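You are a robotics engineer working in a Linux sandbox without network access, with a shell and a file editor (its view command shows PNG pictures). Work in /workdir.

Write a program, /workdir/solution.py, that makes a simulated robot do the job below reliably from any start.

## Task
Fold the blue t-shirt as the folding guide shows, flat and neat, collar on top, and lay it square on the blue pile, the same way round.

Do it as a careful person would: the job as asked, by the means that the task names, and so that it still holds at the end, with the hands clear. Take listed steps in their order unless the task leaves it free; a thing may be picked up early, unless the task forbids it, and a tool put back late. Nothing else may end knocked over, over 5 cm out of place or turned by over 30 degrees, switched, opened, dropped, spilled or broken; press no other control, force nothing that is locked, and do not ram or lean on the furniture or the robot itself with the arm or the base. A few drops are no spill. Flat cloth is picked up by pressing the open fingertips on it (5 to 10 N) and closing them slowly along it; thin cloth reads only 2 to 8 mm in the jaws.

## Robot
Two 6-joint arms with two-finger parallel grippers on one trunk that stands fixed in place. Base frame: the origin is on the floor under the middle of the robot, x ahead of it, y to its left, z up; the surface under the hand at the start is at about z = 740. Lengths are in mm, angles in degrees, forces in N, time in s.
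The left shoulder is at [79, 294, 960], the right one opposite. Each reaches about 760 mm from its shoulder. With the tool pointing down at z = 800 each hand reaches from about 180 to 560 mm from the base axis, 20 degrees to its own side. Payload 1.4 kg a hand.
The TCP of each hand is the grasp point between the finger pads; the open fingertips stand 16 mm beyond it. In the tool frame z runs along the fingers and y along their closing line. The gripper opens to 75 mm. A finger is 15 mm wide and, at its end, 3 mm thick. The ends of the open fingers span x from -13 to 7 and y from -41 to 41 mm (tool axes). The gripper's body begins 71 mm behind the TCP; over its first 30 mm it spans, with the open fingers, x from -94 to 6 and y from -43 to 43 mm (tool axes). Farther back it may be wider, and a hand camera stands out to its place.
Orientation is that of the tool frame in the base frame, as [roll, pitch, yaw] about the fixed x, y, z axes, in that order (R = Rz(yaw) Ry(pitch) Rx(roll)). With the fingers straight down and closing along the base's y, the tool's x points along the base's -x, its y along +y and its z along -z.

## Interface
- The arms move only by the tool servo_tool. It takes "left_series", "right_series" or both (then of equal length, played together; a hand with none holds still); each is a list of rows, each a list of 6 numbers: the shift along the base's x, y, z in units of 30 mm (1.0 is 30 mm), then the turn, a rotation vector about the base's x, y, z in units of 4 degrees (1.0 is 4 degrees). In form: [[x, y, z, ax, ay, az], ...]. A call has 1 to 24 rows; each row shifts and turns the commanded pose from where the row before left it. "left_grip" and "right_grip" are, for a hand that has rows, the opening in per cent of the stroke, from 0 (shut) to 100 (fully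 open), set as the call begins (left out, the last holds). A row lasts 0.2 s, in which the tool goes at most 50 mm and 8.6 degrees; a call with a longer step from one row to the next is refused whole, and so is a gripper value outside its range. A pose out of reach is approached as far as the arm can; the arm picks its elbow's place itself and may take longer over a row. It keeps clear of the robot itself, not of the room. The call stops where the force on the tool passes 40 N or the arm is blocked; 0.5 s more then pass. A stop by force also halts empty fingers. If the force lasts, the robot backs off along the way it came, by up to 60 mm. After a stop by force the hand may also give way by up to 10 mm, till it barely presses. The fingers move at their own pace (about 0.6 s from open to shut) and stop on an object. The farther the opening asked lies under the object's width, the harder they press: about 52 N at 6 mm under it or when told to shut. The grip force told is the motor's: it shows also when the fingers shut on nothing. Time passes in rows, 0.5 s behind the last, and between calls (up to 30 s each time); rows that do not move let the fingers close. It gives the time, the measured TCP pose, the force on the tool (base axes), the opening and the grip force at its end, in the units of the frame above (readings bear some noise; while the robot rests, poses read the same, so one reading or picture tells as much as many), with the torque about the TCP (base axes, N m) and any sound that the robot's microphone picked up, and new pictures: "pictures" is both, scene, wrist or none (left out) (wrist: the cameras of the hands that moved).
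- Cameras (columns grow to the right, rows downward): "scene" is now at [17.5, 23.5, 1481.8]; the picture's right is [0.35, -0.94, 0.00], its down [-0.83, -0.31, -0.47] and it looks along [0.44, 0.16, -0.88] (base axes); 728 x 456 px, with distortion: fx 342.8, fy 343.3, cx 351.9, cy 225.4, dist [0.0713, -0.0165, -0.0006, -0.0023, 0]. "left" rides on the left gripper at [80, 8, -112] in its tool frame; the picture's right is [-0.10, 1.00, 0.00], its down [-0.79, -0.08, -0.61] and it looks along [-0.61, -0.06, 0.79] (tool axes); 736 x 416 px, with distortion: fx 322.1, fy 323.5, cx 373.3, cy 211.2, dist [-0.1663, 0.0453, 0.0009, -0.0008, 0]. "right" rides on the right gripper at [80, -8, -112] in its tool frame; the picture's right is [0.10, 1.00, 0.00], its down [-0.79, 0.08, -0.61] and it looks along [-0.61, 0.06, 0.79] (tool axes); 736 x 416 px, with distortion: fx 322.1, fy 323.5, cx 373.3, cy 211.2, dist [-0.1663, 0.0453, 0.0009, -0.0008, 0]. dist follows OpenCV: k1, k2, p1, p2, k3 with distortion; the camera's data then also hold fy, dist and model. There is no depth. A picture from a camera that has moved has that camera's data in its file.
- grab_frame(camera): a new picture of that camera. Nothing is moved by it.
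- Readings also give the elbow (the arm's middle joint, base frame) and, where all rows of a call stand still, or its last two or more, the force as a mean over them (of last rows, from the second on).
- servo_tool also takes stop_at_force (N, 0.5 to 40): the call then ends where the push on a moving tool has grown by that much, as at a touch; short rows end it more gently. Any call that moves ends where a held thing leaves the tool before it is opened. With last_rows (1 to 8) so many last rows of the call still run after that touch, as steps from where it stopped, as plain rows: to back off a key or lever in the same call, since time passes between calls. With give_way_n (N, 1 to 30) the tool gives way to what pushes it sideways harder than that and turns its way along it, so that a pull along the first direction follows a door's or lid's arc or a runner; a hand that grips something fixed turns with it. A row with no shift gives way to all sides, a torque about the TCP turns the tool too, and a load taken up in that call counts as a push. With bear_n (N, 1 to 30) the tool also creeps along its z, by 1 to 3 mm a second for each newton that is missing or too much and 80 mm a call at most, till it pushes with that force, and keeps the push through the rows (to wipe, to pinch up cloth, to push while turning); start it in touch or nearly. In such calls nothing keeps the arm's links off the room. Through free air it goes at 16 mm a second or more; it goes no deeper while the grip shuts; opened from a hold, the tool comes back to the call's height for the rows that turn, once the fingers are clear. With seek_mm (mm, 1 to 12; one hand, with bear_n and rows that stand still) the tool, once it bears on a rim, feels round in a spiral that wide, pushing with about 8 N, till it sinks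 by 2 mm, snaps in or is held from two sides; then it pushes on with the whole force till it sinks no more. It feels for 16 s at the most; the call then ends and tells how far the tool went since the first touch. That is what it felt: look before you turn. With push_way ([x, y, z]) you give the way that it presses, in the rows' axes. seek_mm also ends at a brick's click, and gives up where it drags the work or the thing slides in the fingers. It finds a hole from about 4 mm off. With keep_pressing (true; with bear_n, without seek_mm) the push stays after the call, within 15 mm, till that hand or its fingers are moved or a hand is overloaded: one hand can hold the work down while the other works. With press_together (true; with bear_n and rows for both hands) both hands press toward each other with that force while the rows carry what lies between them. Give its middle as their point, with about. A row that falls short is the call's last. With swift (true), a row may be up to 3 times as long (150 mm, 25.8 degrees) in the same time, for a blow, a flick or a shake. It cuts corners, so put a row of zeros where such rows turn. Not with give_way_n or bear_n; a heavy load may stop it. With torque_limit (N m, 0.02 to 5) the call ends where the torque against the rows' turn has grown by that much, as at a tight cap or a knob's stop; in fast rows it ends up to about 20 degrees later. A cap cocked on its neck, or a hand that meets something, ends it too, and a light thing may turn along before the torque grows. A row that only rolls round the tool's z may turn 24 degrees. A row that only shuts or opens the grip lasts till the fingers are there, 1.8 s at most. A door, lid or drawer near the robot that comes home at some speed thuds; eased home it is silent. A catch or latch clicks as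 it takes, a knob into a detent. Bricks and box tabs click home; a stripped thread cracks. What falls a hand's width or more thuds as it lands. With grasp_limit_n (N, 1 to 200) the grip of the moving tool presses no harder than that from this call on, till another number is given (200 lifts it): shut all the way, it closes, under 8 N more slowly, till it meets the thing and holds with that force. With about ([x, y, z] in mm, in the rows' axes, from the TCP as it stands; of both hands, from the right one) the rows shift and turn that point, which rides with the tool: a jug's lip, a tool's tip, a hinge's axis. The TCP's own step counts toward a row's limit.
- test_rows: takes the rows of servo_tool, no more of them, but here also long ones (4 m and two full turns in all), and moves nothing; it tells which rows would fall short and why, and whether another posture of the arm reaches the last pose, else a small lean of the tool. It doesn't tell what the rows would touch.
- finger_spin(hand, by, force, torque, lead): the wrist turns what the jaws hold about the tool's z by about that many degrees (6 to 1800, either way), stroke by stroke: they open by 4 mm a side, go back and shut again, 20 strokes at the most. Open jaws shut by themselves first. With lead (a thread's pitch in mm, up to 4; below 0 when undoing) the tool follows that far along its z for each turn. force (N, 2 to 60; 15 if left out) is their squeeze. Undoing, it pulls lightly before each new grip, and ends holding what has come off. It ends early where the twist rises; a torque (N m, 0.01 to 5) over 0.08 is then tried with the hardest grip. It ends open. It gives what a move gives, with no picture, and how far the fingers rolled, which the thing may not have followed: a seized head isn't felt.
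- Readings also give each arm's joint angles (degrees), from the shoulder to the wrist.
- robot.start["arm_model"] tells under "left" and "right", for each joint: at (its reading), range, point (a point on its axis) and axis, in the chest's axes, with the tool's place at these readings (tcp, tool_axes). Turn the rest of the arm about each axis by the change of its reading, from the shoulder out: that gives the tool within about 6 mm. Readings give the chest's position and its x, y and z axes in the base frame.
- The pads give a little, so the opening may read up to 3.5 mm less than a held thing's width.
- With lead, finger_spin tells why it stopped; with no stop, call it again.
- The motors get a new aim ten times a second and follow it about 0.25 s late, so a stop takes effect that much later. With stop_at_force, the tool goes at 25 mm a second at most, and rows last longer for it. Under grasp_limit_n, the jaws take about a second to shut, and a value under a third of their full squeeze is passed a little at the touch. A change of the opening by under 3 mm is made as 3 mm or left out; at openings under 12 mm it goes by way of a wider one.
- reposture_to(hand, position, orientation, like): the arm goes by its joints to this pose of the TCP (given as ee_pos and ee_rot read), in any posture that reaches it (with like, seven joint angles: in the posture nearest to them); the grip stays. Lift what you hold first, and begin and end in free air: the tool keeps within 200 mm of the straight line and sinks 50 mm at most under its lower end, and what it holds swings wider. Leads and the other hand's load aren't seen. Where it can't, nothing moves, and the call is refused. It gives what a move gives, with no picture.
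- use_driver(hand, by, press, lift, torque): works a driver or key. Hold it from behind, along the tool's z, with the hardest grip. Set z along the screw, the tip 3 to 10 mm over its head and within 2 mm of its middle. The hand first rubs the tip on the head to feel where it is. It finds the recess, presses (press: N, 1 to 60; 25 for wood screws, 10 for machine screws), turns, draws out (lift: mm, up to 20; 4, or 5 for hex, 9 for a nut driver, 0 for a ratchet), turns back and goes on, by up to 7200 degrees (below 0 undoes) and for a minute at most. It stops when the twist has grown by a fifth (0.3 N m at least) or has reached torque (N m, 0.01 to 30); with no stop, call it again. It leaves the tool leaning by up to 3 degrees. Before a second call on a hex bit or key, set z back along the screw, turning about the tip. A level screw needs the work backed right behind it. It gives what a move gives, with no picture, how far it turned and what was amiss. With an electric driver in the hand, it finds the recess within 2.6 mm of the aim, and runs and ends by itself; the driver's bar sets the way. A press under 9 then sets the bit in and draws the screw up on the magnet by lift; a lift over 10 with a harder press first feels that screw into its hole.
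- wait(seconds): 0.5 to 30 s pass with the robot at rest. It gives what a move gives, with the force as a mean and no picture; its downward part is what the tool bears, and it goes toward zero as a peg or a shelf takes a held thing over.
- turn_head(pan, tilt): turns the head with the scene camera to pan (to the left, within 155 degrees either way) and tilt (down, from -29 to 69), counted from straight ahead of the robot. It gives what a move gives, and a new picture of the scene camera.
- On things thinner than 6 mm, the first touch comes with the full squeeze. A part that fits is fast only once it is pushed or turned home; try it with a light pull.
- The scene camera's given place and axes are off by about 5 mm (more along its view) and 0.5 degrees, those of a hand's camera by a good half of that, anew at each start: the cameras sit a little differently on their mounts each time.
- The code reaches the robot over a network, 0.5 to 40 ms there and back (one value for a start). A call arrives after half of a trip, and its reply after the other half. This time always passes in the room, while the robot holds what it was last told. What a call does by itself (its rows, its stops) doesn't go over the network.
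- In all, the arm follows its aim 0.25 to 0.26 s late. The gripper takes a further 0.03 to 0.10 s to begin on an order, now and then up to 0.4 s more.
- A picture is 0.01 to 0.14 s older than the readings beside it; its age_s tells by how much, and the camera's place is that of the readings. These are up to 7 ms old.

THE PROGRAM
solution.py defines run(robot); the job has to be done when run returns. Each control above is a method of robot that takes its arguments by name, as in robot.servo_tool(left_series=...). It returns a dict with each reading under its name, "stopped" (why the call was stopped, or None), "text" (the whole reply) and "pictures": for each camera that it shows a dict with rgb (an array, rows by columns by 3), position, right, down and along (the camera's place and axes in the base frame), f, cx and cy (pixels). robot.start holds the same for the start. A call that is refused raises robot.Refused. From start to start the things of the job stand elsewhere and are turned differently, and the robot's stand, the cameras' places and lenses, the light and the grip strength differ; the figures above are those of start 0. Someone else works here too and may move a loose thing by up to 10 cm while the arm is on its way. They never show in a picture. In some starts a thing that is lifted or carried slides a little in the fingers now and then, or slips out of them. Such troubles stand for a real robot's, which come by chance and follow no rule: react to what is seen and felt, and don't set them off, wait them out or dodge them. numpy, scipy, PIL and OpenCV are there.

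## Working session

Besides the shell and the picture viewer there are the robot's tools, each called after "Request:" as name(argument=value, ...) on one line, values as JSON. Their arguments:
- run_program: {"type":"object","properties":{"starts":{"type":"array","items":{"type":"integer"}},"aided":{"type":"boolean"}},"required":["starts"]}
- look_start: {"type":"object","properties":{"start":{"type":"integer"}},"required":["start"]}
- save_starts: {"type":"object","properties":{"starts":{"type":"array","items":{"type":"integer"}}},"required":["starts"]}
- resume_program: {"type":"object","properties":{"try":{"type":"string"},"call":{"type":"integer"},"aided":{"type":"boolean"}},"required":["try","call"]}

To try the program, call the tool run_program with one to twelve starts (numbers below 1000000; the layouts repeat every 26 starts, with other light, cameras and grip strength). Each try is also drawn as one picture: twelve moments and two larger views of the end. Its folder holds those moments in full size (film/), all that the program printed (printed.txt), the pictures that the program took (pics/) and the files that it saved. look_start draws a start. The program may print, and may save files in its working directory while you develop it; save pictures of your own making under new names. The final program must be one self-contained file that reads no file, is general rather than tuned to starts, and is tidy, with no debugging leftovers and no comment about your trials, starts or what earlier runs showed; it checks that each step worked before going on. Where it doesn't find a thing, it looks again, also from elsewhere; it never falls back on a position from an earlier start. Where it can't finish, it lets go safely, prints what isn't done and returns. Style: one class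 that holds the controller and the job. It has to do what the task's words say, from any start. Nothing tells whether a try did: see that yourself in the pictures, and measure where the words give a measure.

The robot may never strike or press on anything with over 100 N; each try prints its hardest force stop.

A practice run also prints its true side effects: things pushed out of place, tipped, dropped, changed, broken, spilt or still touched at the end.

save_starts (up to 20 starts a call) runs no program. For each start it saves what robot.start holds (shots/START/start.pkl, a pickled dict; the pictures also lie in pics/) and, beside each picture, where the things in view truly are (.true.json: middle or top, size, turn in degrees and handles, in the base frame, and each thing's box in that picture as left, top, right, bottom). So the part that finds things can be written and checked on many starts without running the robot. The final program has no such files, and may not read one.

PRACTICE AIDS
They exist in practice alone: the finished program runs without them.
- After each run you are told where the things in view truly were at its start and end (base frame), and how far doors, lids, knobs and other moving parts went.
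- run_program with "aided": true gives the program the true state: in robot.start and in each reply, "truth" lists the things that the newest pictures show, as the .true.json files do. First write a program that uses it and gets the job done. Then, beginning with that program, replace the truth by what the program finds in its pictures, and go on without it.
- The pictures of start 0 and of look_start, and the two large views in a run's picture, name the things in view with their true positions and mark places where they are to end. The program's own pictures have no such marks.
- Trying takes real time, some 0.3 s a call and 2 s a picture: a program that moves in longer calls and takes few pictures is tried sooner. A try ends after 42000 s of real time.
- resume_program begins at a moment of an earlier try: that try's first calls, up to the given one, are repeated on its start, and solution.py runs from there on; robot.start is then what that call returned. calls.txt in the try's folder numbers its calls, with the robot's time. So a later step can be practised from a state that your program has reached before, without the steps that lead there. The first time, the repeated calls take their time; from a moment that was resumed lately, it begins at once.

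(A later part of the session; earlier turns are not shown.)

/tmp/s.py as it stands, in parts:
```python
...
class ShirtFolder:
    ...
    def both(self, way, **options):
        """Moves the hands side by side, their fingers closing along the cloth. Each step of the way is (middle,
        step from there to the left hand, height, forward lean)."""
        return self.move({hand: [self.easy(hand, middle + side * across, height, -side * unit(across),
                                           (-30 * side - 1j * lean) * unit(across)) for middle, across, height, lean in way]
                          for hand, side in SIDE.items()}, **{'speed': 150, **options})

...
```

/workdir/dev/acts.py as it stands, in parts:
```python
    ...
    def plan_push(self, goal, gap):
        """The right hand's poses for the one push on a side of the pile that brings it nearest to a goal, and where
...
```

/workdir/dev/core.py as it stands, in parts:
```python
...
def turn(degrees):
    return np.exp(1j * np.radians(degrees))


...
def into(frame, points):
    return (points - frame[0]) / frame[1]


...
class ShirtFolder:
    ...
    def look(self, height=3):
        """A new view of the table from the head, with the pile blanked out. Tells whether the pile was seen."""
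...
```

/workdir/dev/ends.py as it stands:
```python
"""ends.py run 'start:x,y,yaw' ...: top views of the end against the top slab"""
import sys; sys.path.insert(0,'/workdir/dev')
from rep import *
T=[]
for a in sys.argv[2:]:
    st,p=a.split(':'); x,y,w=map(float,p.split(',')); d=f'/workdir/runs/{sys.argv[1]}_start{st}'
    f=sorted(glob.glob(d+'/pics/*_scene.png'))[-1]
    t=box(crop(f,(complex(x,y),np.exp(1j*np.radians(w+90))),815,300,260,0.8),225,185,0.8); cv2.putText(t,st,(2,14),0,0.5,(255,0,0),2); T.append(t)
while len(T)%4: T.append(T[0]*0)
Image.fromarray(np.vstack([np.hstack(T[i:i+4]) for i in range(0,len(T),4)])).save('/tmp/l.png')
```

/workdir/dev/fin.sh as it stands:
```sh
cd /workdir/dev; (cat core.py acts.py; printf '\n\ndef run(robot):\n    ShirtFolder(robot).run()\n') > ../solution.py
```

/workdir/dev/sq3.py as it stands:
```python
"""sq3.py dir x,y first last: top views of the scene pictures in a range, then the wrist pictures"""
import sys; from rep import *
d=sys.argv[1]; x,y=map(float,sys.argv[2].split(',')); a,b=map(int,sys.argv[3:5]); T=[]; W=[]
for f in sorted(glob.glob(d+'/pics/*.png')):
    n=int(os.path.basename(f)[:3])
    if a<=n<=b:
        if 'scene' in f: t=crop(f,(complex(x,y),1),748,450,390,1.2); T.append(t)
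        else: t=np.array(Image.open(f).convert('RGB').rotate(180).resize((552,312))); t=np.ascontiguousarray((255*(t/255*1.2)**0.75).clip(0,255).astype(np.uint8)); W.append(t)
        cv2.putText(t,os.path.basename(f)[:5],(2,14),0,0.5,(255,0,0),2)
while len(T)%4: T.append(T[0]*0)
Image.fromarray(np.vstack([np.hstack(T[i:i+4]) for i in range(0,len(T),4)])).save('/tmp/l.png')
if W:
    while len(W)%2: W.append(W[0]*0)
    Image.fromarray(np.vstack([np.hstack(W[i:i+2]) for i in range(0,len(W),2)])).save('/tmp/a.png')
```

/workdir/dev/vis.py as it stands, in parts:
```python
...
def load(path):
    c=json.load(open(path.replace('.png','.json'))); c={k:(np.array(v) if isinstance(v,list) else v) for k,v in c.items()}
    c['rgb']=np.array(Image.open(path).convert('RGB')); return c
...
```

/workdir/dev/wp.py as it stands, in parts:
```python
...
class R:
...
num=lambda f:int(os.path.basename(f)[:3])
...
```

```bash
cd /workdir/dev; sh fin.sh; grep -E "pinch.press|pinch.stay|take_end|MISS" ../runs/107_start940/log.txt | cut -c1-170; grep " look " ../runs/107_start940/log.txt | sed -n '1p;$p' | cut -c1-420; python3 ul.py ../runs/106_* ../runs/107_* ../runs/105_start943 ../runs/105_start934 ../runs/105_start937
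```

```text
12 pinch.press l t 177.2 [434.5 168.4 754.3] off [ 2.6 -4.6 -0.4] F [2.0, 0.4, 7.8] cop -9 w 6.8  
12 pinch.press r t 177.2 [404.9  43.8 759.5] off [7.1 6.6 9.4] F [3.1, -2.4, 14.8] cop 2 w 4.6  
13 take_end l t 178.1 [425.2 173.2 784.7] off [-3.3 -0.5 -3.2] F [3.0, -1.8, -1.2] cop - w 6.1  
13 take_end r t 178.1 [389.4  41.9 781.5] off [-2.5  1.9 -6.4] F [1.6, 1.7, -0.9] cop - w 4.2  
pile 407,-201 2deg MISS [ 10. -16.  -2.]
pile 407,-201 2deg MISS [  8. -18.  -1.]
pile 407,-201 2deg MISS [ -2. -15.   5.]
pile 407,-201 2deg MISS [ -4. -13.   7.]
pile 407,-201 2deg MISS [ -5. -12.   6.]
pile 407,-201 2deg MISS [ -5. -12.   6.]
pile 407,-201 2deg MISS [ -5. -11.   5.]
pile 407,-201 2deg MISS [ -3. -14.   6.]
1 look {'centre': [338.0, 104.0, 753.0], 'corners': [[224.0, 41.0, 744.0], [396.0, 4.0, 752.0], [449.0, 158.0, 748.0], [239.0, 207.0, 742.0]], 'top_z': 793.0, 'own_corners': [[242.0, 139.0, 744.0], [228.0, 113.0, 746.0], [325.0, 127.0, 751.0], [319.0, 29.0, 772.0]], 'neck': [236.0, 151.0, 742.0]} PILE []
34 look {'centre': [390.0, -215.0, 817.0], 'corners': [[296.0, -145.0, 830.0], [309.0, -300.0, 827.0], [496.0, -304.0, 813.0], [493.0, -117.0, 813.0]], 'top_z': 839.0, 'own_corners': [[485.0, -160.0, 807.0], [489.0, -258.0, 807.0], [424.0, -189.0, 813.0], [417.0, -287.0, 813.0]], 'neck': [501.0, -188.0, 804.0]} PILE []
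940 401,-196 6 201:5,-4,2 203:2,-4,1 205:-2,-4,1 209:-2,-5,1 210:-2,-5,1
940 407,-201 2 170:10,-16,-2 172:7,-18,-1 174:-1,-15,5 176:-3,-13,6 178:-4,-12,5 180:-3,-12,5 182:-4,-11,5 186:-2,-13,6 187:-2,-13,6
943 376,-191 2 167:4,4,1 169:5,4,-2 171:0,2,-5 173:-4,1,-6 178:-5,1,-6 179:-5,1,-6
934 338,-187 -8 182:7,12,1 184:0,8,-1 186:-3,6,-2 190:-3,5,-2 191:-3,5,-2
937 439,-201 8 163:7,-12,-4 165:6,-13,-5 167:0,-3,-2 169:0,-3,-2 173:0,-3,-3 174:0,-3,-3 188:1,-41,-14
```

View /tmp/a.png

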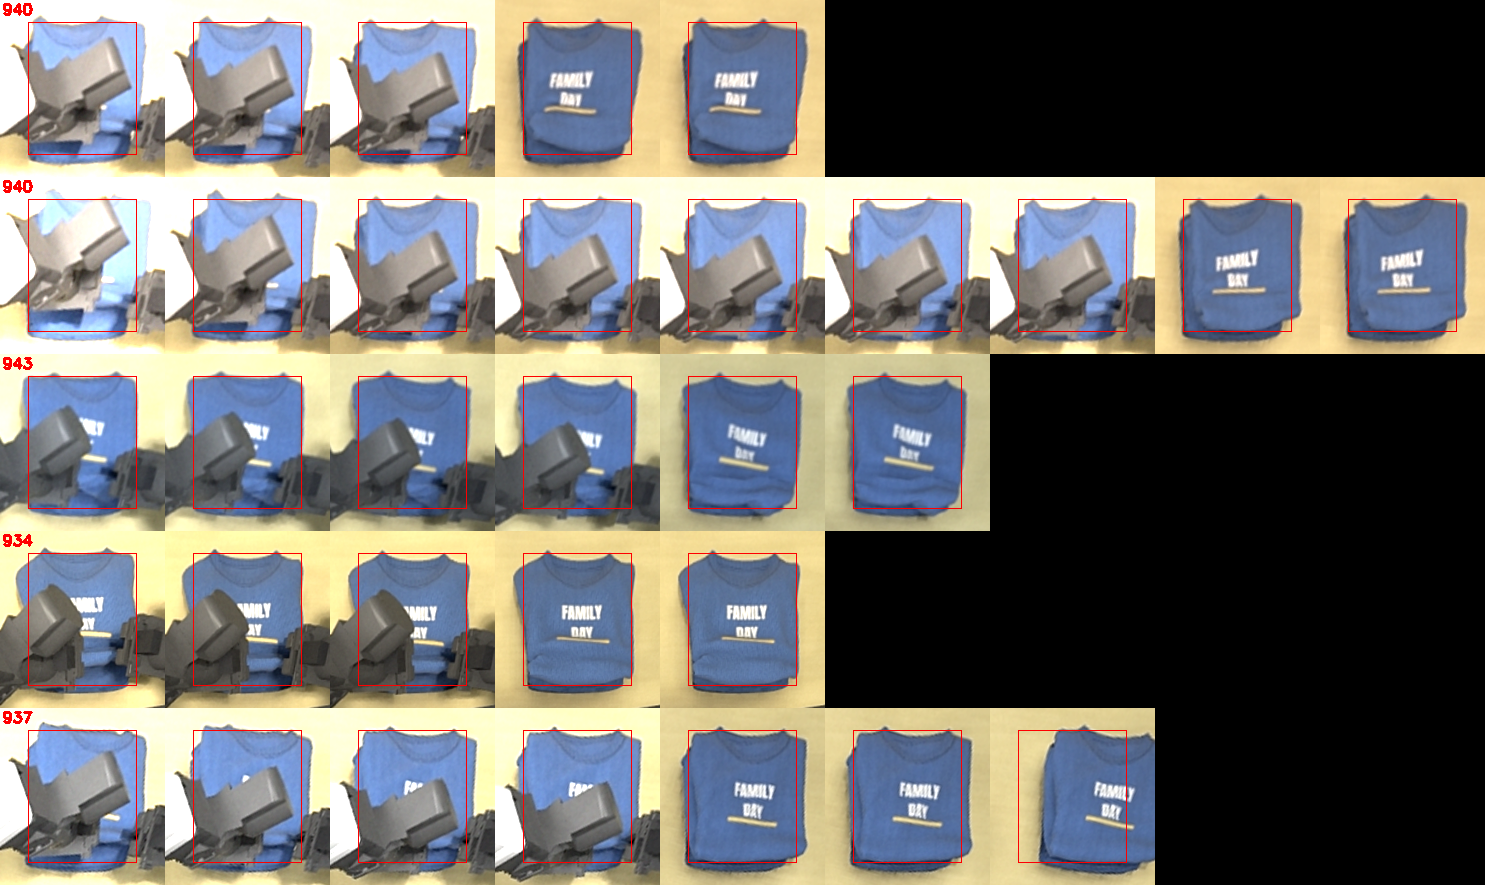

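```bash
cd /workdir/dev; sh fin.sh; cp acts.py acts_v17.py; cp core.py core_v17.py; tail -3 ../solution.py; python3 -m pyflakes ../solution.py 2>&1 | head -3
```

```text
def run(robot):
    ShirtFolder(robot).run()
python3.13: No module named pyflakes
```

Request:
run_program(starts=[945,946,947,948,949,950,951,952,953,962,966,992])

```text
start 945: the program ran to its end; ended at 282 s after 194 calls; force stops 0; side effects: none; picture: runs/108_start945/film.png
truly, at the start (base frame, mm): blue t-shirt middle [496.0, -63.0, 742.0], its own corners (two of the hem, then the upper outer ends) [[271.0, -238.0, 742.0], [258.0, 94.0, 742.0], [600.0, 194.0, 743.0], [620.0, -311.0, 743.0]], the middle of its top edge [698.0, -55.0, 742.0], 100% lying open; folded blue t-shirt middle [330.0, -359.0, 792.0], turned -99.0 degrees; folded blue t-shirt middle [332.0, -368.0, 771.0], turned -98.0 degrees; folded blue t-shirt middle [338.0, -365.0, 750.0], turned -100.0 degrees
truly, at the end (base frame, mm): blue t-shirt middle [306.0, -360.0, 816.0], its own corners (two of the hem, then the upper outer ends) [[411.0, -314.0, 807.0], [339.0, -451.0, 812.0], [368.0, -336.0, 819.0], [349.0, -398.0, 809.0]], the middle of its top edge [424.0, -385.0, 804.0], 30% lying open; folded blue t-shirt middle [322.0, -373.0, 792.0], turned -96.0 degrees; folded blue t-shirt middle [326.0, -379.0, 771.0], turned -96.0 degrees; folded blue t-shirt middle [333.0, -376.0, 750.0], turned -96.0 degrees

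start 946: the program ran to its end; ended at 260 s after 179 calls; force stops 0; side effects: family tee is still touched; picture: runs/108_start946/film.png
truly, at the start (base frame, mm): blue t-shirt middle [424.0, 65.0, 742.0], its own corners (two of the hem, then the upper outer ends) [[218.0, -132.0, 742.0], [172.0, 198.0, 742.0], [503.0, 331.0, 743.0], [571.0, -169.0, 743.0]], the middle of its top edge [625.0, 93.0, 742.0], 100% lying open; folded blue t-shirt middle [292.0, -367.0, 792.0], turned -91.0 degrees; folded blue t-shirt middle [296.0, -374.0, 771.0], turned -89.0 degrees; folded blue t-shirt middle [301.0, -370.0, 750.0], turned -92.0 degrees; folding guide middle [743.0, -16.0, 873.0], turned -87.0 degrees
truly, at the end (base frame, mm): blue t-shirt middle [268.0, -354.0, 816.0], its own corners (two of the hem, then the upper outer ends) [[361.0, -327.0, 807.0], [330.0, -399.0, 807.0], [306.0, -313.0, 823.0], [304.0, -410.0, 825.0]], the middle of its top edge [391.0, -375.0, 804.0], 29% lying open; folded blue t-shirt middle [292.0, -356.0, 792.0], turned -97.0 degrees; folded blue t-shirt middle [295.0, -367.0, 771.0], turned -96.0 degrees; folded blue t-shirt middle [299.0, -367.0, 750.0], turned -96.0 degrees

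start 947: the program ran to its end; ended at 213 s after 151 calls; force stops 0; side effects: none; picture: runs/108_start947/film.png
truly, at the start (base frame, mm): blue t-shirt middle [480.0, 39.0, 742.0], its own corners (two of the hem, then the upper outer ends) [[244.0, -123.0, 742.0], [252.0, 210.0, 742.0], [600.0, 289.0, 743.0], [589.0, -216.0, 743.0]], the middle of its top edge [682.0, 34.0, 742.0], 100% lying open; folded blue t-shirt middle [410.0, -320.0, 792.0], turned -84.0 degrees; folded blue t-shirt middle [416.0, -321.0, 771.0], turned -83.0 degrees; folded blue t-shirt middle [421.0, -316.0, 750.0], turned -85.0 degrees
truly, at the end (base frame, mm): blue t-shirt middle [389.0, -328.0, 816.0], its own corners (two of the hem, then the upper outer ends) [[482.0, -304.0, 807.0], [470.0, -346.0, 813.0], [433.0, -280.0, 820.0], [422.0, -364.0, 823.0]], the middle of its top edge [507.0, -343.0, 804.0], 28% lying open; folded blue t-shirt middle [407.0, -331.0, 792.0], turned -91.0 degrees; folded blue t-shirt middle [414.0, -335.0, 771.0], turned -89.0 degrees; folded blue t-shirt middle [420.0, -332.0, 750.0], turned -88.0 degrees

start 948: the program ran to its end; ended at 233 s after 167 calls; force stops 0; side effects: none; picture: runs/108_start948/film.png
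truly, at the start (base frame, mm): blue t-shirt middle [435.0, 61.0, 742.0], its own corners (two of the hem, then the upper outer ends) [[248.0, -154.0, 742.0], [171.0, 170.0, 742.0], [487.0, 332.0, 744.0], [605.0, -158.0, 743.0]], the middle of its top edge [632.0, 108.0, 742.0], 100% lying open; folded blue t-shirt middle [418.0, -345.0, 792.0], turned -93.0 degrees; folded blue t-shirt middle [421.0, -354.0, 771.0], turned -92.0 degrees; folded blue t-shirt middle [426.0, -350.0, 750.0], turned -95.0 degrees
truly, at the end (base frame, mm): blue t-shirt middle [412.0, -343.0, 815.0], its own corners (two of the hem, then the upper outer ends) [[508.0, -306.0, 807.0], [484.0, -399.0, 820.0], [467.0, -296.0, 823.0], [446.0, -408.0, 818.0]], the middle of its top edge [528.0, -340.0, 804.0], 28% lying open; folded blue t-shirt middle [427.0, -344.0, 792.0], turned -95.0 degrees; folded blue t-shirt middle [430.0, -353.0, 771.0], turned -94.0 degrees; folded blue t-shirt middle [436.0, -350.0, 750.0], turned -93.0 degrees

start 949: the program ran to its end; ended at 522 s after 374 calls; force stops 0; side effects: family pile was pushed out of place; family pile was pushed out of place; picture: runs/108_start949/film.png
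truly, at the start (base frame, mm): blue t-shirt middle [482.0, -13.0, 742.0], its own corners (two of the hem, then the upper outer ends) [[258.0, -190.0, 742.0], [242.0, 143.0, 742.0], [584.0, 245.0, 743.0], [608.0, -259.0, 743.0]], the middle of its top edge [684.0, -3.0, 742.0], 100% lying open; folded blue t-shirt middle [482.0, -486.0, 792.0], turned -83.0 degrees
truly, at the end (base frame, mm): blue t-shirt middle [732.0, -261.0, 815.0], its own corners (two of the hem, then the upper outer ends) [[848.0, -271.0, 808.0], [753.0, -347.0, 811.0], [779.0, -265.0, 818.0], [753.0, -328.0, 816.0]], the middle of its top edge [833.0, -328.0, 805.0], 31% lying open
The job is not finished: the pile cannot be pushed to its place
Tidying up is not finished: the pile cannot be pushed to its place

start 950: the program ran to its end; ended at 227 s after 158 calls; force stops 0; side effects: none; picture: runs/108_start950/film.png
truly, at the start (base frame, mm): blue t-shirt middle [412.0, 140.0, 742.0], its own corners (two of the hem, then the upper outer ends) [[175.0, -19.0, 742.0], [186.0, 314.0, 742.0], [535.0, 388.0, 743.0], [519.0, -116.0, 743.0]], the middle of its top edge [615.0, 133.0, 742.0], 100% lying open; folded blue t-shirt middle [417.0, -363.0, 792.0], turned -76.0 degrees; folded blue t-shirt middle [424.0, -363.0, 771.0], turned -75.0 degrees; folded blue t-shirt middle [428.0, -356.0, 750.0], turned -78.0 degrees; folding guide middle [754.0, 229.0, 873.0], turned -78.0 degrees
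truly, at the end (base frame, mm): blue t-shirt middle [402.0, -363.0, 818.0], its own corners (two of the hem, then the upper outer ends) [[494.0, -317.0, 806.0], [481.0, -397.0, 809.0], [461.0, -324.0, 823.0], [449.0, -394.0, 818.0]], the middle of its top edge [516.0, -336.0, 804.0], 26% lying open; folded blue t-shirt middle [416.0, -362.0, 792.0], turned -80.0 degrees; folded blue t-shirt middle [423.0, -362.0, 771.0], turned -79.0 degrees; folded blue t-shirt middle [428.0, -358.0, 750.0], turned -78.0 degrees

start 951: the program ran to its end; ended at 244 s after 181 calls; force stops 0; side effects: none; picture: runs/108_start951/film.png
truly, at the start (base frame, mm): blue t-shirt middle [448.0, 32.0, 742.0], its own corners (two of the hem, then the upper outer ends) [[260.0, -182.0, 742.0], [184.0, 142.0, 742.0], [502.0, 304.0, 743.0], [616.0, -188.0, 743.0]], the middle of its top edge [645.0, 78.0, 742.0], 100% lying open; folded blue t-shirt middle [306.0, -451.0, 792.0], turned -93.0 degrees; folded blue t-shirt middle [309.0, -460.0, 771.0], turned -92.0 degrees; folded blue t-shirt middle [315.0, -456.0, 750.0], turned -94.0 degrees
truly, at the end (base frame, mm): blue t-shirt middle [287.0, -445.0, 816.0], its own corners (two of the hem, then the upper outer ends) [[379.0, -417.0, 807.0], [368.0, -470.0, 807.0], [328.0, -404.0, 819.0], [326.0, -496.0, 821.0]], the middle of its top edge [407.0, -450.0, 804.0], 29% lying open; folded blue t-shirt middle [303.0, -449.0, 792.0], turned -93.0 degrees; folded blue t-shirt middle [307.0, -457.0, 771.0], turned -92.0 degrees; folded blue t-shirt middle [310.0, -456.0, 750.0], turned -92.0 degrees

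start 952: the program ran to its end; ended at 242 s after 176 calls; force stops 0; side effects: none; picture: runs/108_start952/film.png
truly, at the start (base frame, mm): blue t-shirt middle [464.0, 58.0, 742.0], its own corners (two of the hem, then the upper outer ends) [[225.0, -100.0, 742.0], [238.0, 233.0, 742.0], [588.0, 305.0, 743.0], [568.0, -199.0, 743.0]], the middle of its top edge [666.0, 50.0, 742.0], 100% lying open; folded blue t-shirt middle [330.0, -466.0, 792.0], turned -81.0 degrees; folded blue t-shirt middle [336.0, -467.0, 771.0], turned -80.0 degrees; folded blue t-shirt middle [341.0, -461.0, 750.0], turned -83.0 degrees
truly, at the end (base frame, mm): blue t-shirt middle [300.0, -481.0, 816.0], its own corners (two of the hem, then the upper outer ends) [[381.0, -423.0, 809.0], [398.0, -522.0, 813.0], [348.0, -414.0, 828.0], [328.0, -527.0, 814.0]], the middle of its top edge [410.0, -456.0, 804.0], 27% lying open; folded blue t-shirt middle [320.0, -474.0, 792.0], turned -87.0 degrees; folded blue t-shirt middle [327.0, -476.0, 771.0], turned -86.0 degrees; folded blue t-shirt middle [332.0, -472.0, 750.0], turned -84.0 degrees

start 953: the program ran to its end; ended at 281 s after 203 calls; force stops 0; side effects: none; picture: runs/108_start953/film.png
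truly, at the start (base frame, mm): blue t-shirt middle [426.0, 153.0, 742.0], its own corners (two of the hem, then the upper outer ends) [[191.0, -8.0, 742.0], [199.0, 325.0, 742.0], [547.0, 403.0, 743.0], [535.0, -102.0, 743.0]], the middle of its top edge [629.0, 148.0, 742.0], 100% lying open; folded blue t-shirt middle [330.0, -279.0, 792.0], turned -84.0 degrees; folded blue t-shirt middle [336.0, -280.0, 771.0], turned -83.0 degrees; folded blue t-shirt middle [342.0, -276.0, 750.0], turned -86.0 degrees
truly, at the end (base frame, mm): blue t-shirt middle [300.0, -291.0, 812.0], its own corners (two of the hem, then the upper outer ends) [[408.0, -202.0, 785.0], [372.0, -387.0, 813.0], [338.0, -273.0, 809.0], [413.0, -227.0, 805.0]], the middle of its top edge [410.0, -340.0, 804.0], 33% lying open; folded blue t-shirt middle [324.0, -292.0, 792.0], turned -93.0 degrees; folded blue t-shirt middle [330.0, -293.0, 771.0], turned -89.0 degrees; folded blue t-shirt middle [335.0, -290.0, 750.0], turned -89.0 degrees

start 962: the program ran to its end; ended at 232 s after 164 calls; force stops 0; side effects: none; picture: runs/108_start962/film.png
truly, at the start (base frame, mm): blue t-shirt middle [562.0, 113.0, 742.0], its own corners (two of the hem, then the upper outer ends) [[316.0, -32.0, 742.0], [347.0, 300.0, 742.0], [700.0, 354.0, 743.0], [653.0, -149.0, 743.0]], the middle of its top edge [764.0, 95.0, 742.0], 100% lying open; folded blue t-shirt middle [414.0, -334.0, 792.0], turned -110.0 degrees; folded blue t-shirt middle [413.0, -345.0, 771.0], turned -109.0 degrees; folded blue t-shirt middle [420.0, -339.0, 750.0], turned -112.0 degrees
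truly, at the end (base frame, mm): blue t-shirt middle [404.0, -336.0, 817.0], its own corners (two of the hem, then the upper outer ends) [[496.0, -336.0, 811.0], [466.0, -379.0, 811.0], [461.0, -301.0, 823.0], [436.0, -407.0, 817.0]], the middle of its top edge [520.0, -375.0, 804.0], 28% lying open; folded blue t-shirt middle [417.0, -340.0, 792.0], turned -108.0 degrees; folded blue t-shirt middle [418.0, -352.0, 771.0], turned -107.0 degrees; folded blue t-shirt middle [423.0, -350.0, 750.0], turned -108.0 degrees

start 966: the program ran to its end; ended at 253 s after 186 calls; force stops 0; side effects: none; picture: runs/108_start966/film.png
truly, at the start (base frame, mm): blue t-shirt middle [510.0, 69.0, 742.0], its own corners (two of the hem, then the upper outer ends) [[289.0, -112.0, 742.0], [268.0, 220.0, 742.0], [608.0, 328.0, 743.0], [639.0, -176.0, 743.0]], the middle of its top edge [712.0, 81.0, 742.0], 100% lying open; folded blue t-shirt middle [449.0, -331.0, 792.0], turned -65.0 degrees; folded blue t-shirt middle [455.0, -340.0, 771.0], turned -64.0 degrees; folded blue t-shirt middle [458.0, -331.0, 750.0], turned -67.0 degrees
truly, at the end (base frame, mm): blue t-shirt middle [444.0, -315.0, 817.0], its own corners (two of the hem, then the upper outer ends) [[515.0, -217.0, 806.0], [541.0, -318.0, 813.0], [467.0, -288.0, 816.0], [503.0, -326.0, 820.0]], the middle of its top edge [535.0, -246.0, 804.0], 29% lying open; folded blue t-shirt middle [448.0, -310.0, 792.0], turned -64.0 degrees; folded blue t-shirt middle [453.0, -317.0, 771.0], turned -63.0 degrees; folded blue t-shirt middle [458.0, -315.0, 750.0], turned -64.0 degrees

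start 992: the program ran to its end; ended at 224 s after 161 calls; force stops 0; side effects: none; picture: runs/108_start992/film.png
truly, at the start (base frame, mm): blue t-shirt middle [510.0, 69.0, 742.0], its own corners (two of the hem, then the upper outer ends) [[289.0, -112.0, 742.0], [268.0, 220.0, 742.0], [608.0, 328.0, 743.0], [639.0, -176.0, 743.0]], the middle of its top edge [712.0, 81.0, 742.0], 100% lying open; folded blue t-shirt middle [449.0, -331.0, 792.0], turned -65.0 degrees; folded blue t-shirt middle [455.0, -340.0, 771.0], turned -64.0 degrees; folded blue t-shirt middle [458.0, -331.0, 750.0], turned -67.0 degrees
truly, at the end (base frame, mm): blue t-shirt middle [425.0, -340.0, 820.0], its own corners (two of the hem, then the upper outer ends) [[504.0, -278.0, 807.0], [484.0, -338.0, 806.0], [459.0, -321.0, 824.0], [473.0, -394.0, 813.0]], the middle of its top edge [533.0, -274.0, 804.0], 27% lying open; folded blue t-shirt middle [445.0, -334.0, 792.0], turned -67.0 degrees; folded blue t-shirt middle [452.0, -340.0, 771.0], turned -66.0 degrees; folded blue t-shirt middle [455.0, -336.0, 750.0], turned -67.0 degrees
```

```bash
cd /workdir/dev; python3 ends.py 108 945:322,-373,-96 946:292,-356,-97 947:407,-331,-91 948:427,-344,-95 949:745,-270,-123 950:416,-362,-80 951:303,-449,-93 952:320,-474,-87 953:324,-292,-93 962:417,-340,-108 966:448,-310,-64 992:445,-334,-67
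```

```text
(no output)
```

View /tmp/l.png

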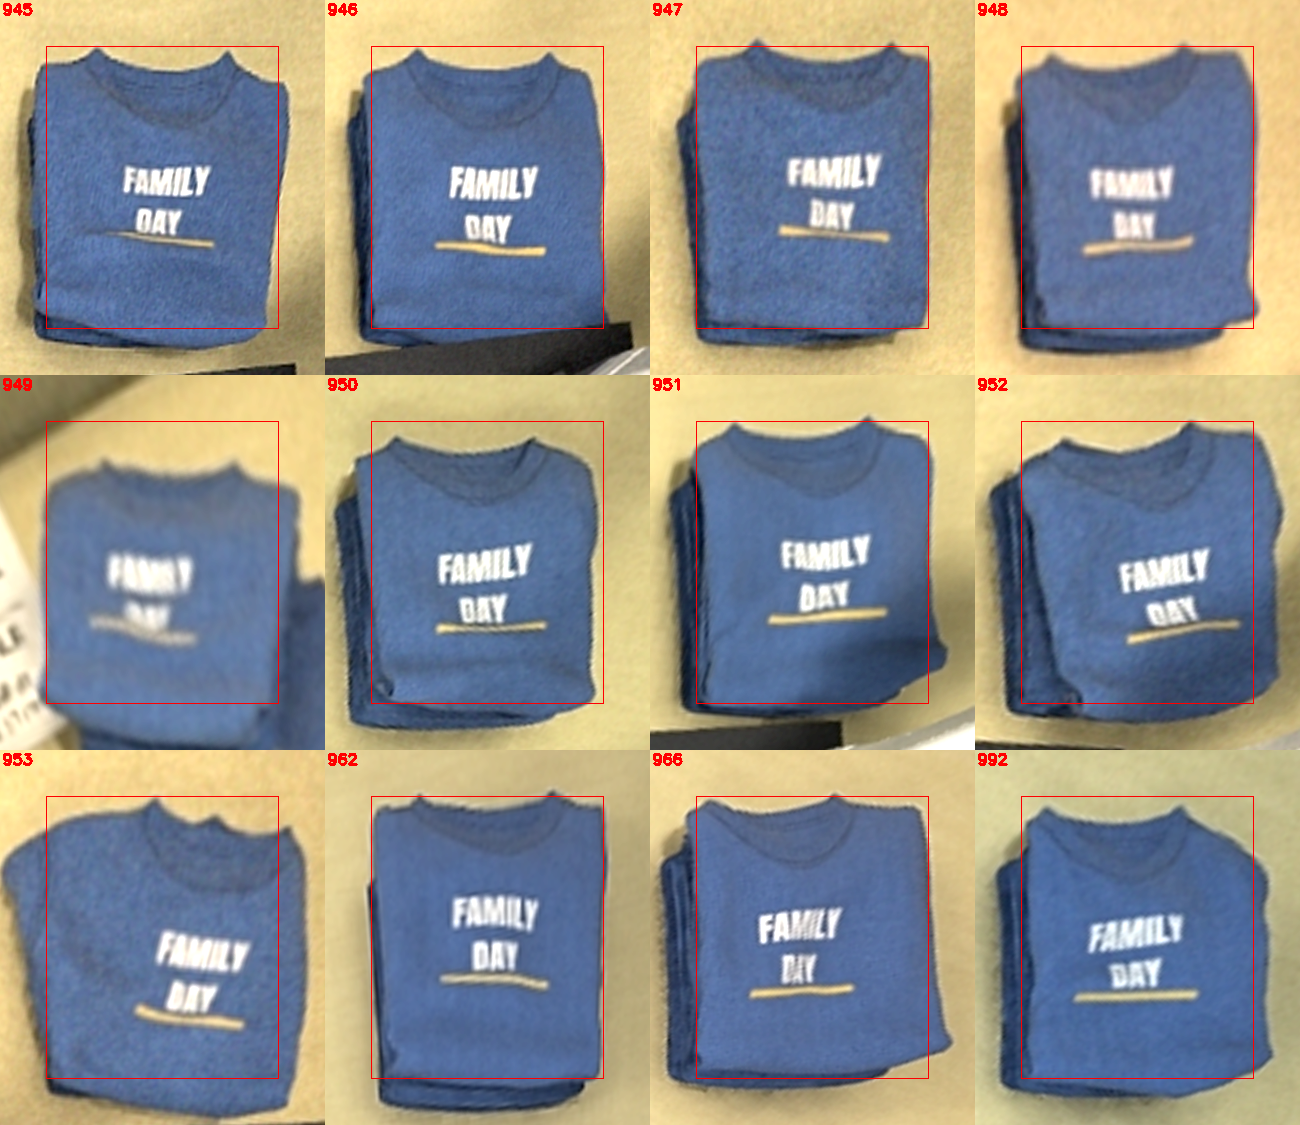

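View /workdir/runs/108_start946/film.png

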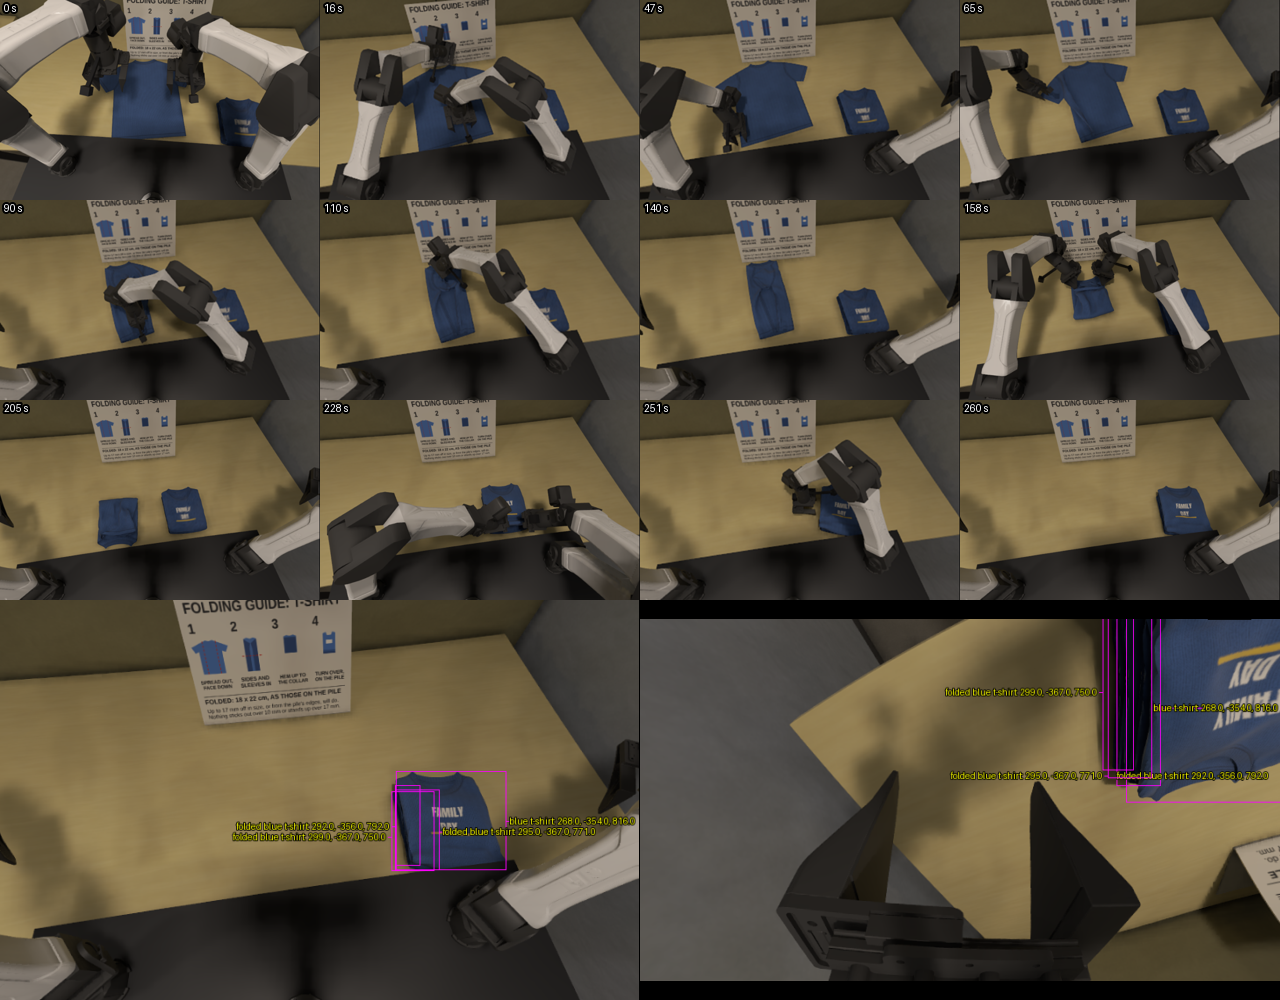

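View /workdir/runs/108_start949/film.png

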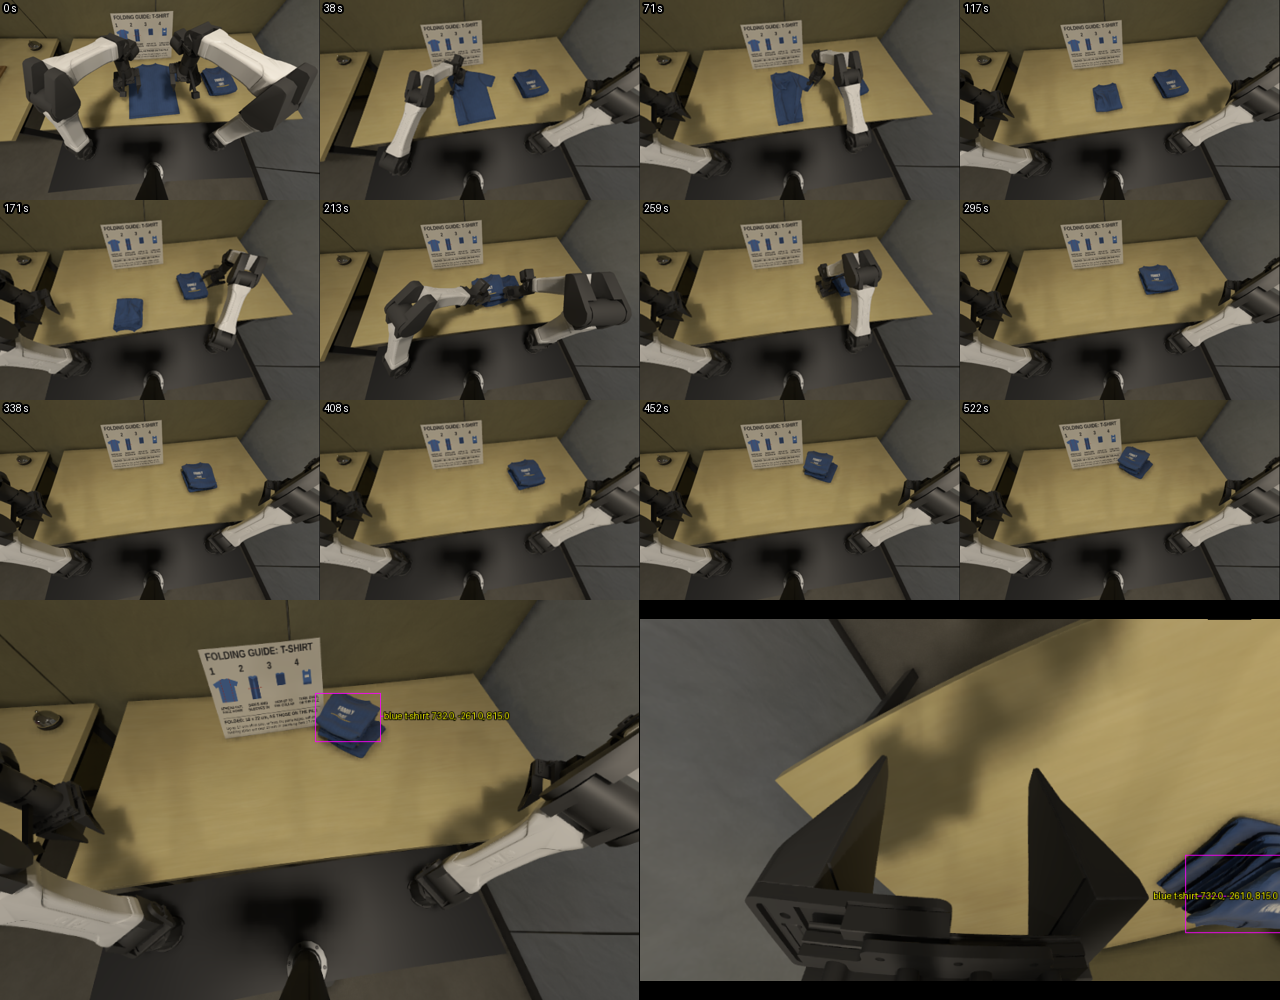

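```bash
cd /workdir/dev; cat > pr2.py <<'EOF'
"""pr2.py rundirs: replay the pile's frames and push plans of an un-aided run"""
import sys,glob,os; sys.path.insert(0,'/workdir/dev')
from wp import S,R,num,load,np
fr=lambda f:'%d,%d %d'%(f[0].real,f[0].imag,round(np.angle(f[1],deg=True)))
def one(d):
    r=R(); f=S.ShirtFolder(r); o=[d[-3:]]
    Ls=set(map(num,glob.glob(d+'/pics/*_left.png'))); Rs=set(map(num,glob.glob(d+'/pics/*_right.png')))
    F=sorted(glob.glob(d+'/pics/*_scene.png')); both=sorted(Ls&Rs)[1:]; n=both[-1]
    r.pic=load(F[2]); f.look(); home=f.pile; o.append('home '+fr(home))
    x=np.clip(home[0].real-50,320,430); goal=(x-200j,S.turn(np.interp(x,[320,400,430],[-5,0,8])))
    def plan(g):
        try: return '>('+fr(f.plan_push(g,54)[1])+')'
        except Exception as e: return '>x'
    for p in [p for p in F if both[0]+22<num(p)<n]:
        old=f.pile; r.pic=load(p); seen=f.look()
        if abs(old[0]-f.pile[0])>6: new=f.pile; f.pile=old; o.append(plan(goal)); f.pile=new; o.append(fr(new))
    G=[p for p in F if num(p)>n]; k=[i for i in range(1,len(G)) if num(G[i])==num(G[i-1])+1]
    if not k: return ' '.join(o)
    under=f.pile; f.pile_height=82; r.pic=load(G[k[0]]); f.look(); f.pile,f.uppermost=under,(S.into(under,f.pile[0]),f.pile[1]/under[1]); o.append('| up '+fr(f.uppermost))
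    for p in G[k[0]+1:]:
        o.append(plan(home)); r.pic=load(p); seen=f.look(); o.append(fr(f.pile)+'?'*(not seen))
    return ' '.join(o)
if __name__=='__main__':
    from multiprocessing import Pool
    print('\n'.join(Pool(2).map(one,sys.argv[1:])))
EOF
python3 pr2.py ../runs/108_start949 ../runs/108_start946 ../runs/101_start923 ../runs/105_start938 ../runs/105_start941 ../runs/105_start942 ../runs/105_start928 ../runs/083_start920; ls ../runs/108_start949/pics | grep png | tr '\n' ' '; python3 sq3.py ../runs/108_start953 420,130 15 200
```

```text
949 home 470,-474 7 >(416,-200 7) 470,-481 4 >(427,-198 4) 441,-172 8 | up 20,16 0 >(459,-475 8) 485,-452 9 >(487,-467 9) 491,-493 -3 >(491,-470 5) 491,-493 -3 >(491,-470 5) 511,-398 -9 >(502,-477 3) 505,-496 -12 >(507,-465 4) 527,-422 -11 >(521,-485 -1) 527,-498 -16 >(534,-451 1) 550,-417 -12 >(541,-488 -2) 547,-484 -2 >(548,-469 -2) 641,-275 -50 >(682,-311 -31) 665,-297 -37 >(677,-306 -37) 707,-262 -43 >(718,-272 -43) 711,-268 -46 >(722,-278 -45) 715,-272 -46
946 home 291,-361 -1 >(316,-197 -1) 321,-188 -2 | up 13,-12 -4 >(294,-360 -1) 291,-353 -7
923 home 471,-497 7 >(432,-197 7) 444,-204 8 | up 16,5 5 >(461,-498 8) 479,-518 -3
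938 home 480,-474 -2 >(433,-201 13) 441,-206 17 | up 16,3 4 >(473,-475 4) 481,-477 5
941 home 493,-407 24 >(428,-199 8) 429,-206 10 | up 20,0 0 >(498,-409 21) 486,-417 17
942 home 484,-484 -3 >(437,-202 12) 453,-192 10 | up 20,-3 -8 >(486,-484 -5) 470,-472 -15 >(465,-495 -7) 467,-492 -9
928 home 482,-360 3 >(438,-192 11) 437,-186 17 | up 16,0 3 >(479,-356 0) 481,-348 5
920 home 290,-371 2 >(322,-199 -7) 323,-197 -7 | up 14,-10 2 >(301,-371 4) 302,-371 1
000_left.png 000_right.png 000_scene.png 002_scene.png 003_scene.png 004_left.png 022_scene.png 023_left.png 035_scene.png 043_scene.png 044_right.png 060_scene.png 061_right.png 073_scene.png 081_scene.png 082_left.png 082_right.png 095_scene.png 097_scene.png 102_scene.png 115_scene.png 134_scene.png 147_scene.png 148_scene.png 149_left.png 149_right.png 176_scene.png 178_scene.png 180_scene.png 182_scene.png 186_scene.png 187_scene.png 205_scene.png 220_scene.png 224_scene.png 240_scene.png 257_scene.png 273_scene.png 290_scene.png 310_scene.png 328_scene.png 346_scene.png 361_scene.png 376_scene.png 392_scene.png 408_scene.png 
```

View /tmp/l.png

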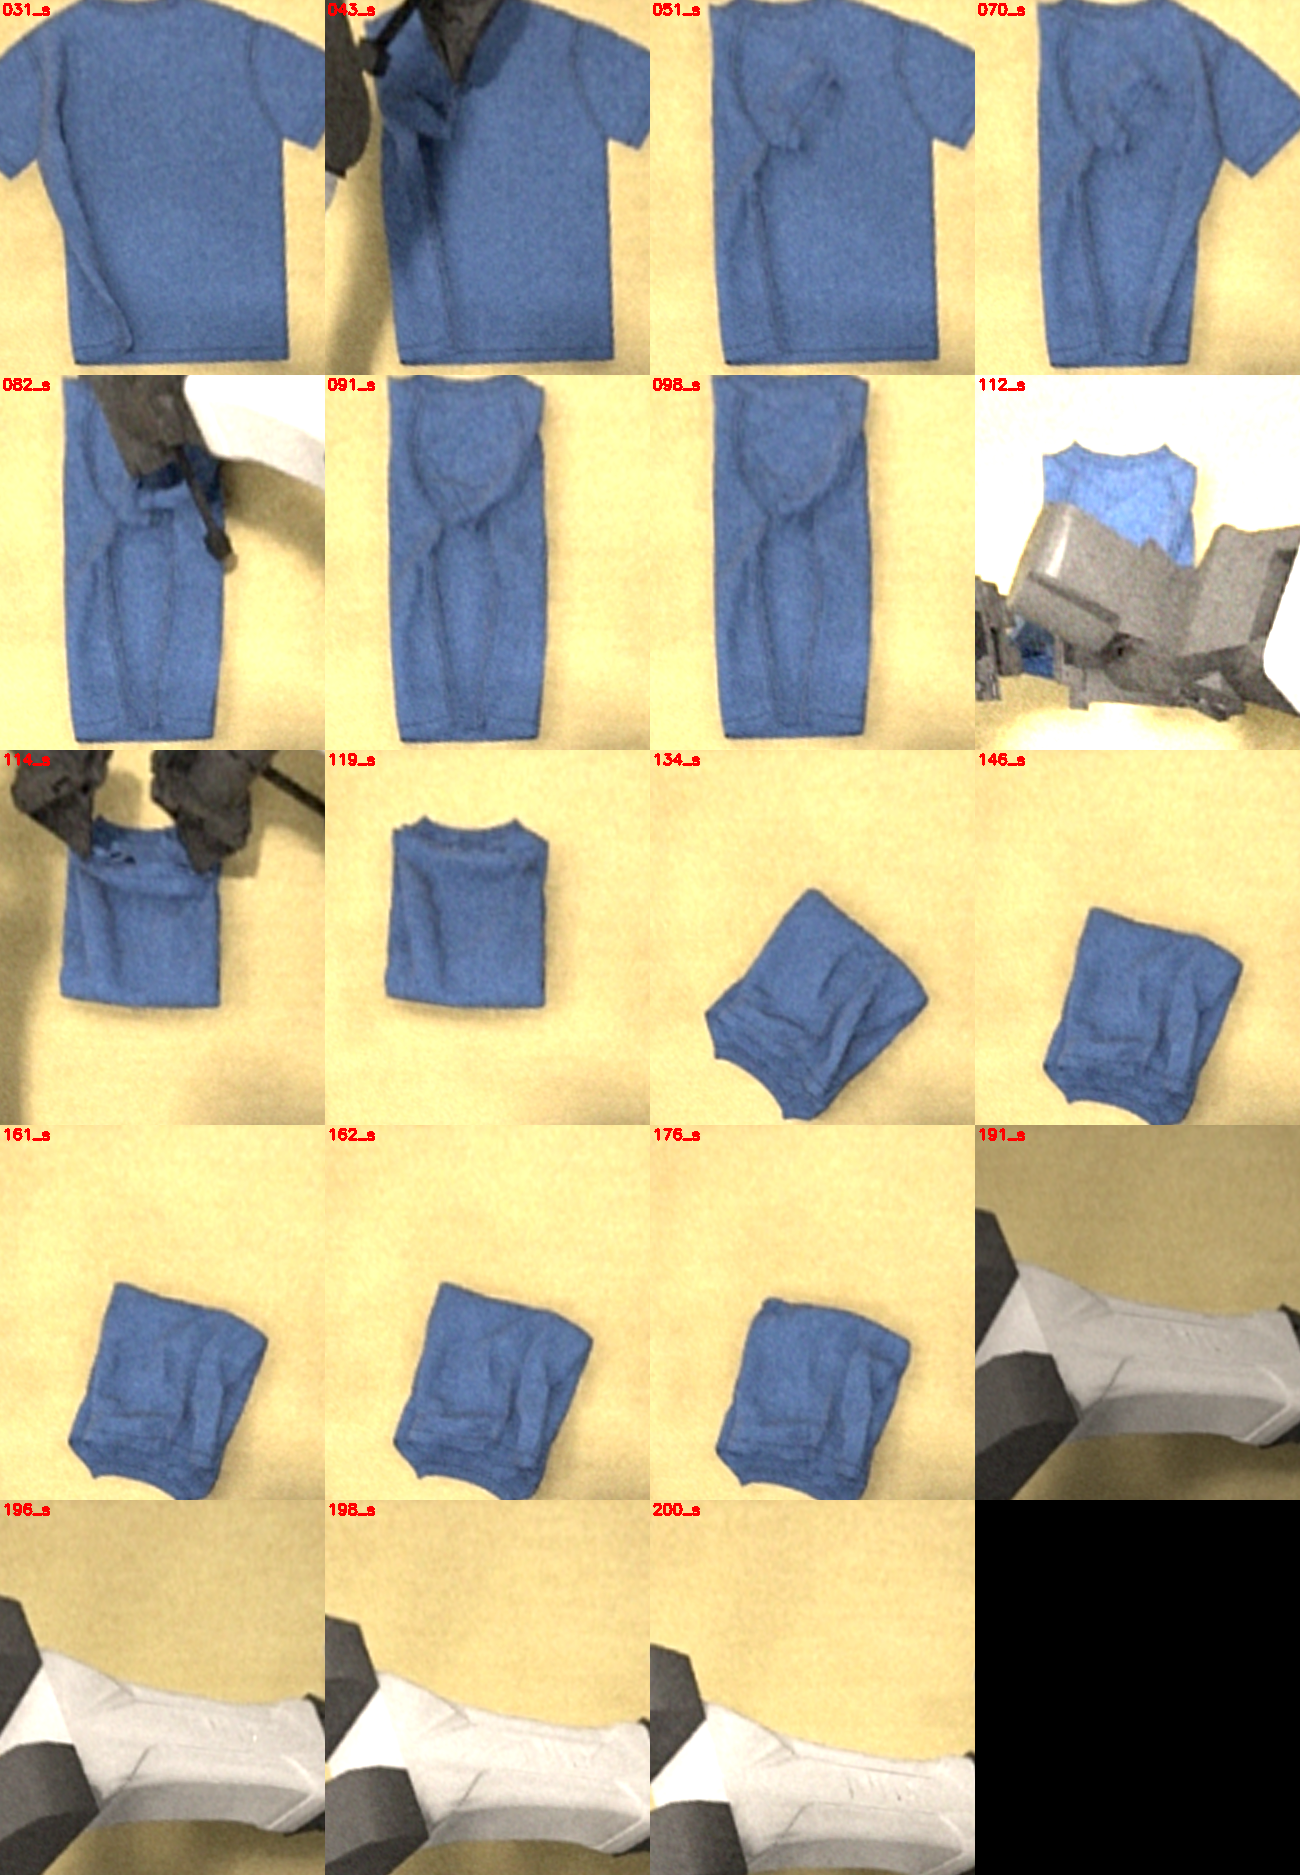

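```bash
cd /workdir/dev; python3 ul.py ../runs/108_start953 ../runs/108_start952 ../runs/108_start966; cp /tmp/a.png /tmp/b.png; python3 sq3.py ../runs/108_start953 420,130 160 180; ls ../runs/108_start953/film; python3 - <<'EOF'
from PIL import Image
a=Image.open('/tmp/a.png'); b=Image.open('/tmp/b.png')
c=Image.new('RGB',(max(a.width,b.width),a.height+b.height)); c.paste(b,(0,0)); c.paste(a,(0,b.height)); c.save('/tmp/a.png')
EOF
sed -n 140,185p ../runs/108_start953/calls.txt | awk '{printf "%s:%s%s ", $1,$2,($4=="servo_tool"?"":"G")}'
```

```text
953 328,-197 -2 191:18,6,-13 196:13,15,-5 198:19,13,-14 200:0,13,-11 202:-1,14,-11 204:-1,13,-11 206:-1,13,-12 208:-1,13,-12 212:-1,11,-12
952 310,-189 -5 171:-3,-1,11 173:-4,0,9 175:-5,-1,9 177:-6,-2,8 181:-5,-2,8 182:-5,-2,8
966 401,-197 2 181:19,-12,-14 185:11,0,-13 187:7,-4,-8 189:5,-1,-2 191:3,0,1 193:1,-1,2 197:2,0,1 198:1,0,1 211:10,-44,14
00_0s.png
01_25s.png
02_48s.png
03_78s.png
04_103s.png
05_133s.png
06_157s.png
07_194s.png
08_246s.png
09_251s.png
10_259s.png
11_281s.png
140:198.6 141:199.5 142:200.2 143:201.0 144:201.7 145:202.4 146:203.2 147:203.9 148:205.5 149:207.3 150:208.4 151:213.2 152:213.2G 153:217.9 154:218.7 155:219.4 156:220.2 157:220.9 158:221.7 159:222.4 160:223.9 161:224.8 162:227.7 163:230.7 164:231.5 165:234.9 166:235.0G 167:238.9 168:239.7 169:240.6 170:244.3 171:244.3G 172:245.7 173:245.8G 174:247.2 175:247.2G 176:248.4 177:248.4G 178:249.6 179:249.7G 180:250.9 181:250.9G 182:252.1 183:252.2G 184:253.6 185:254.3 
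```

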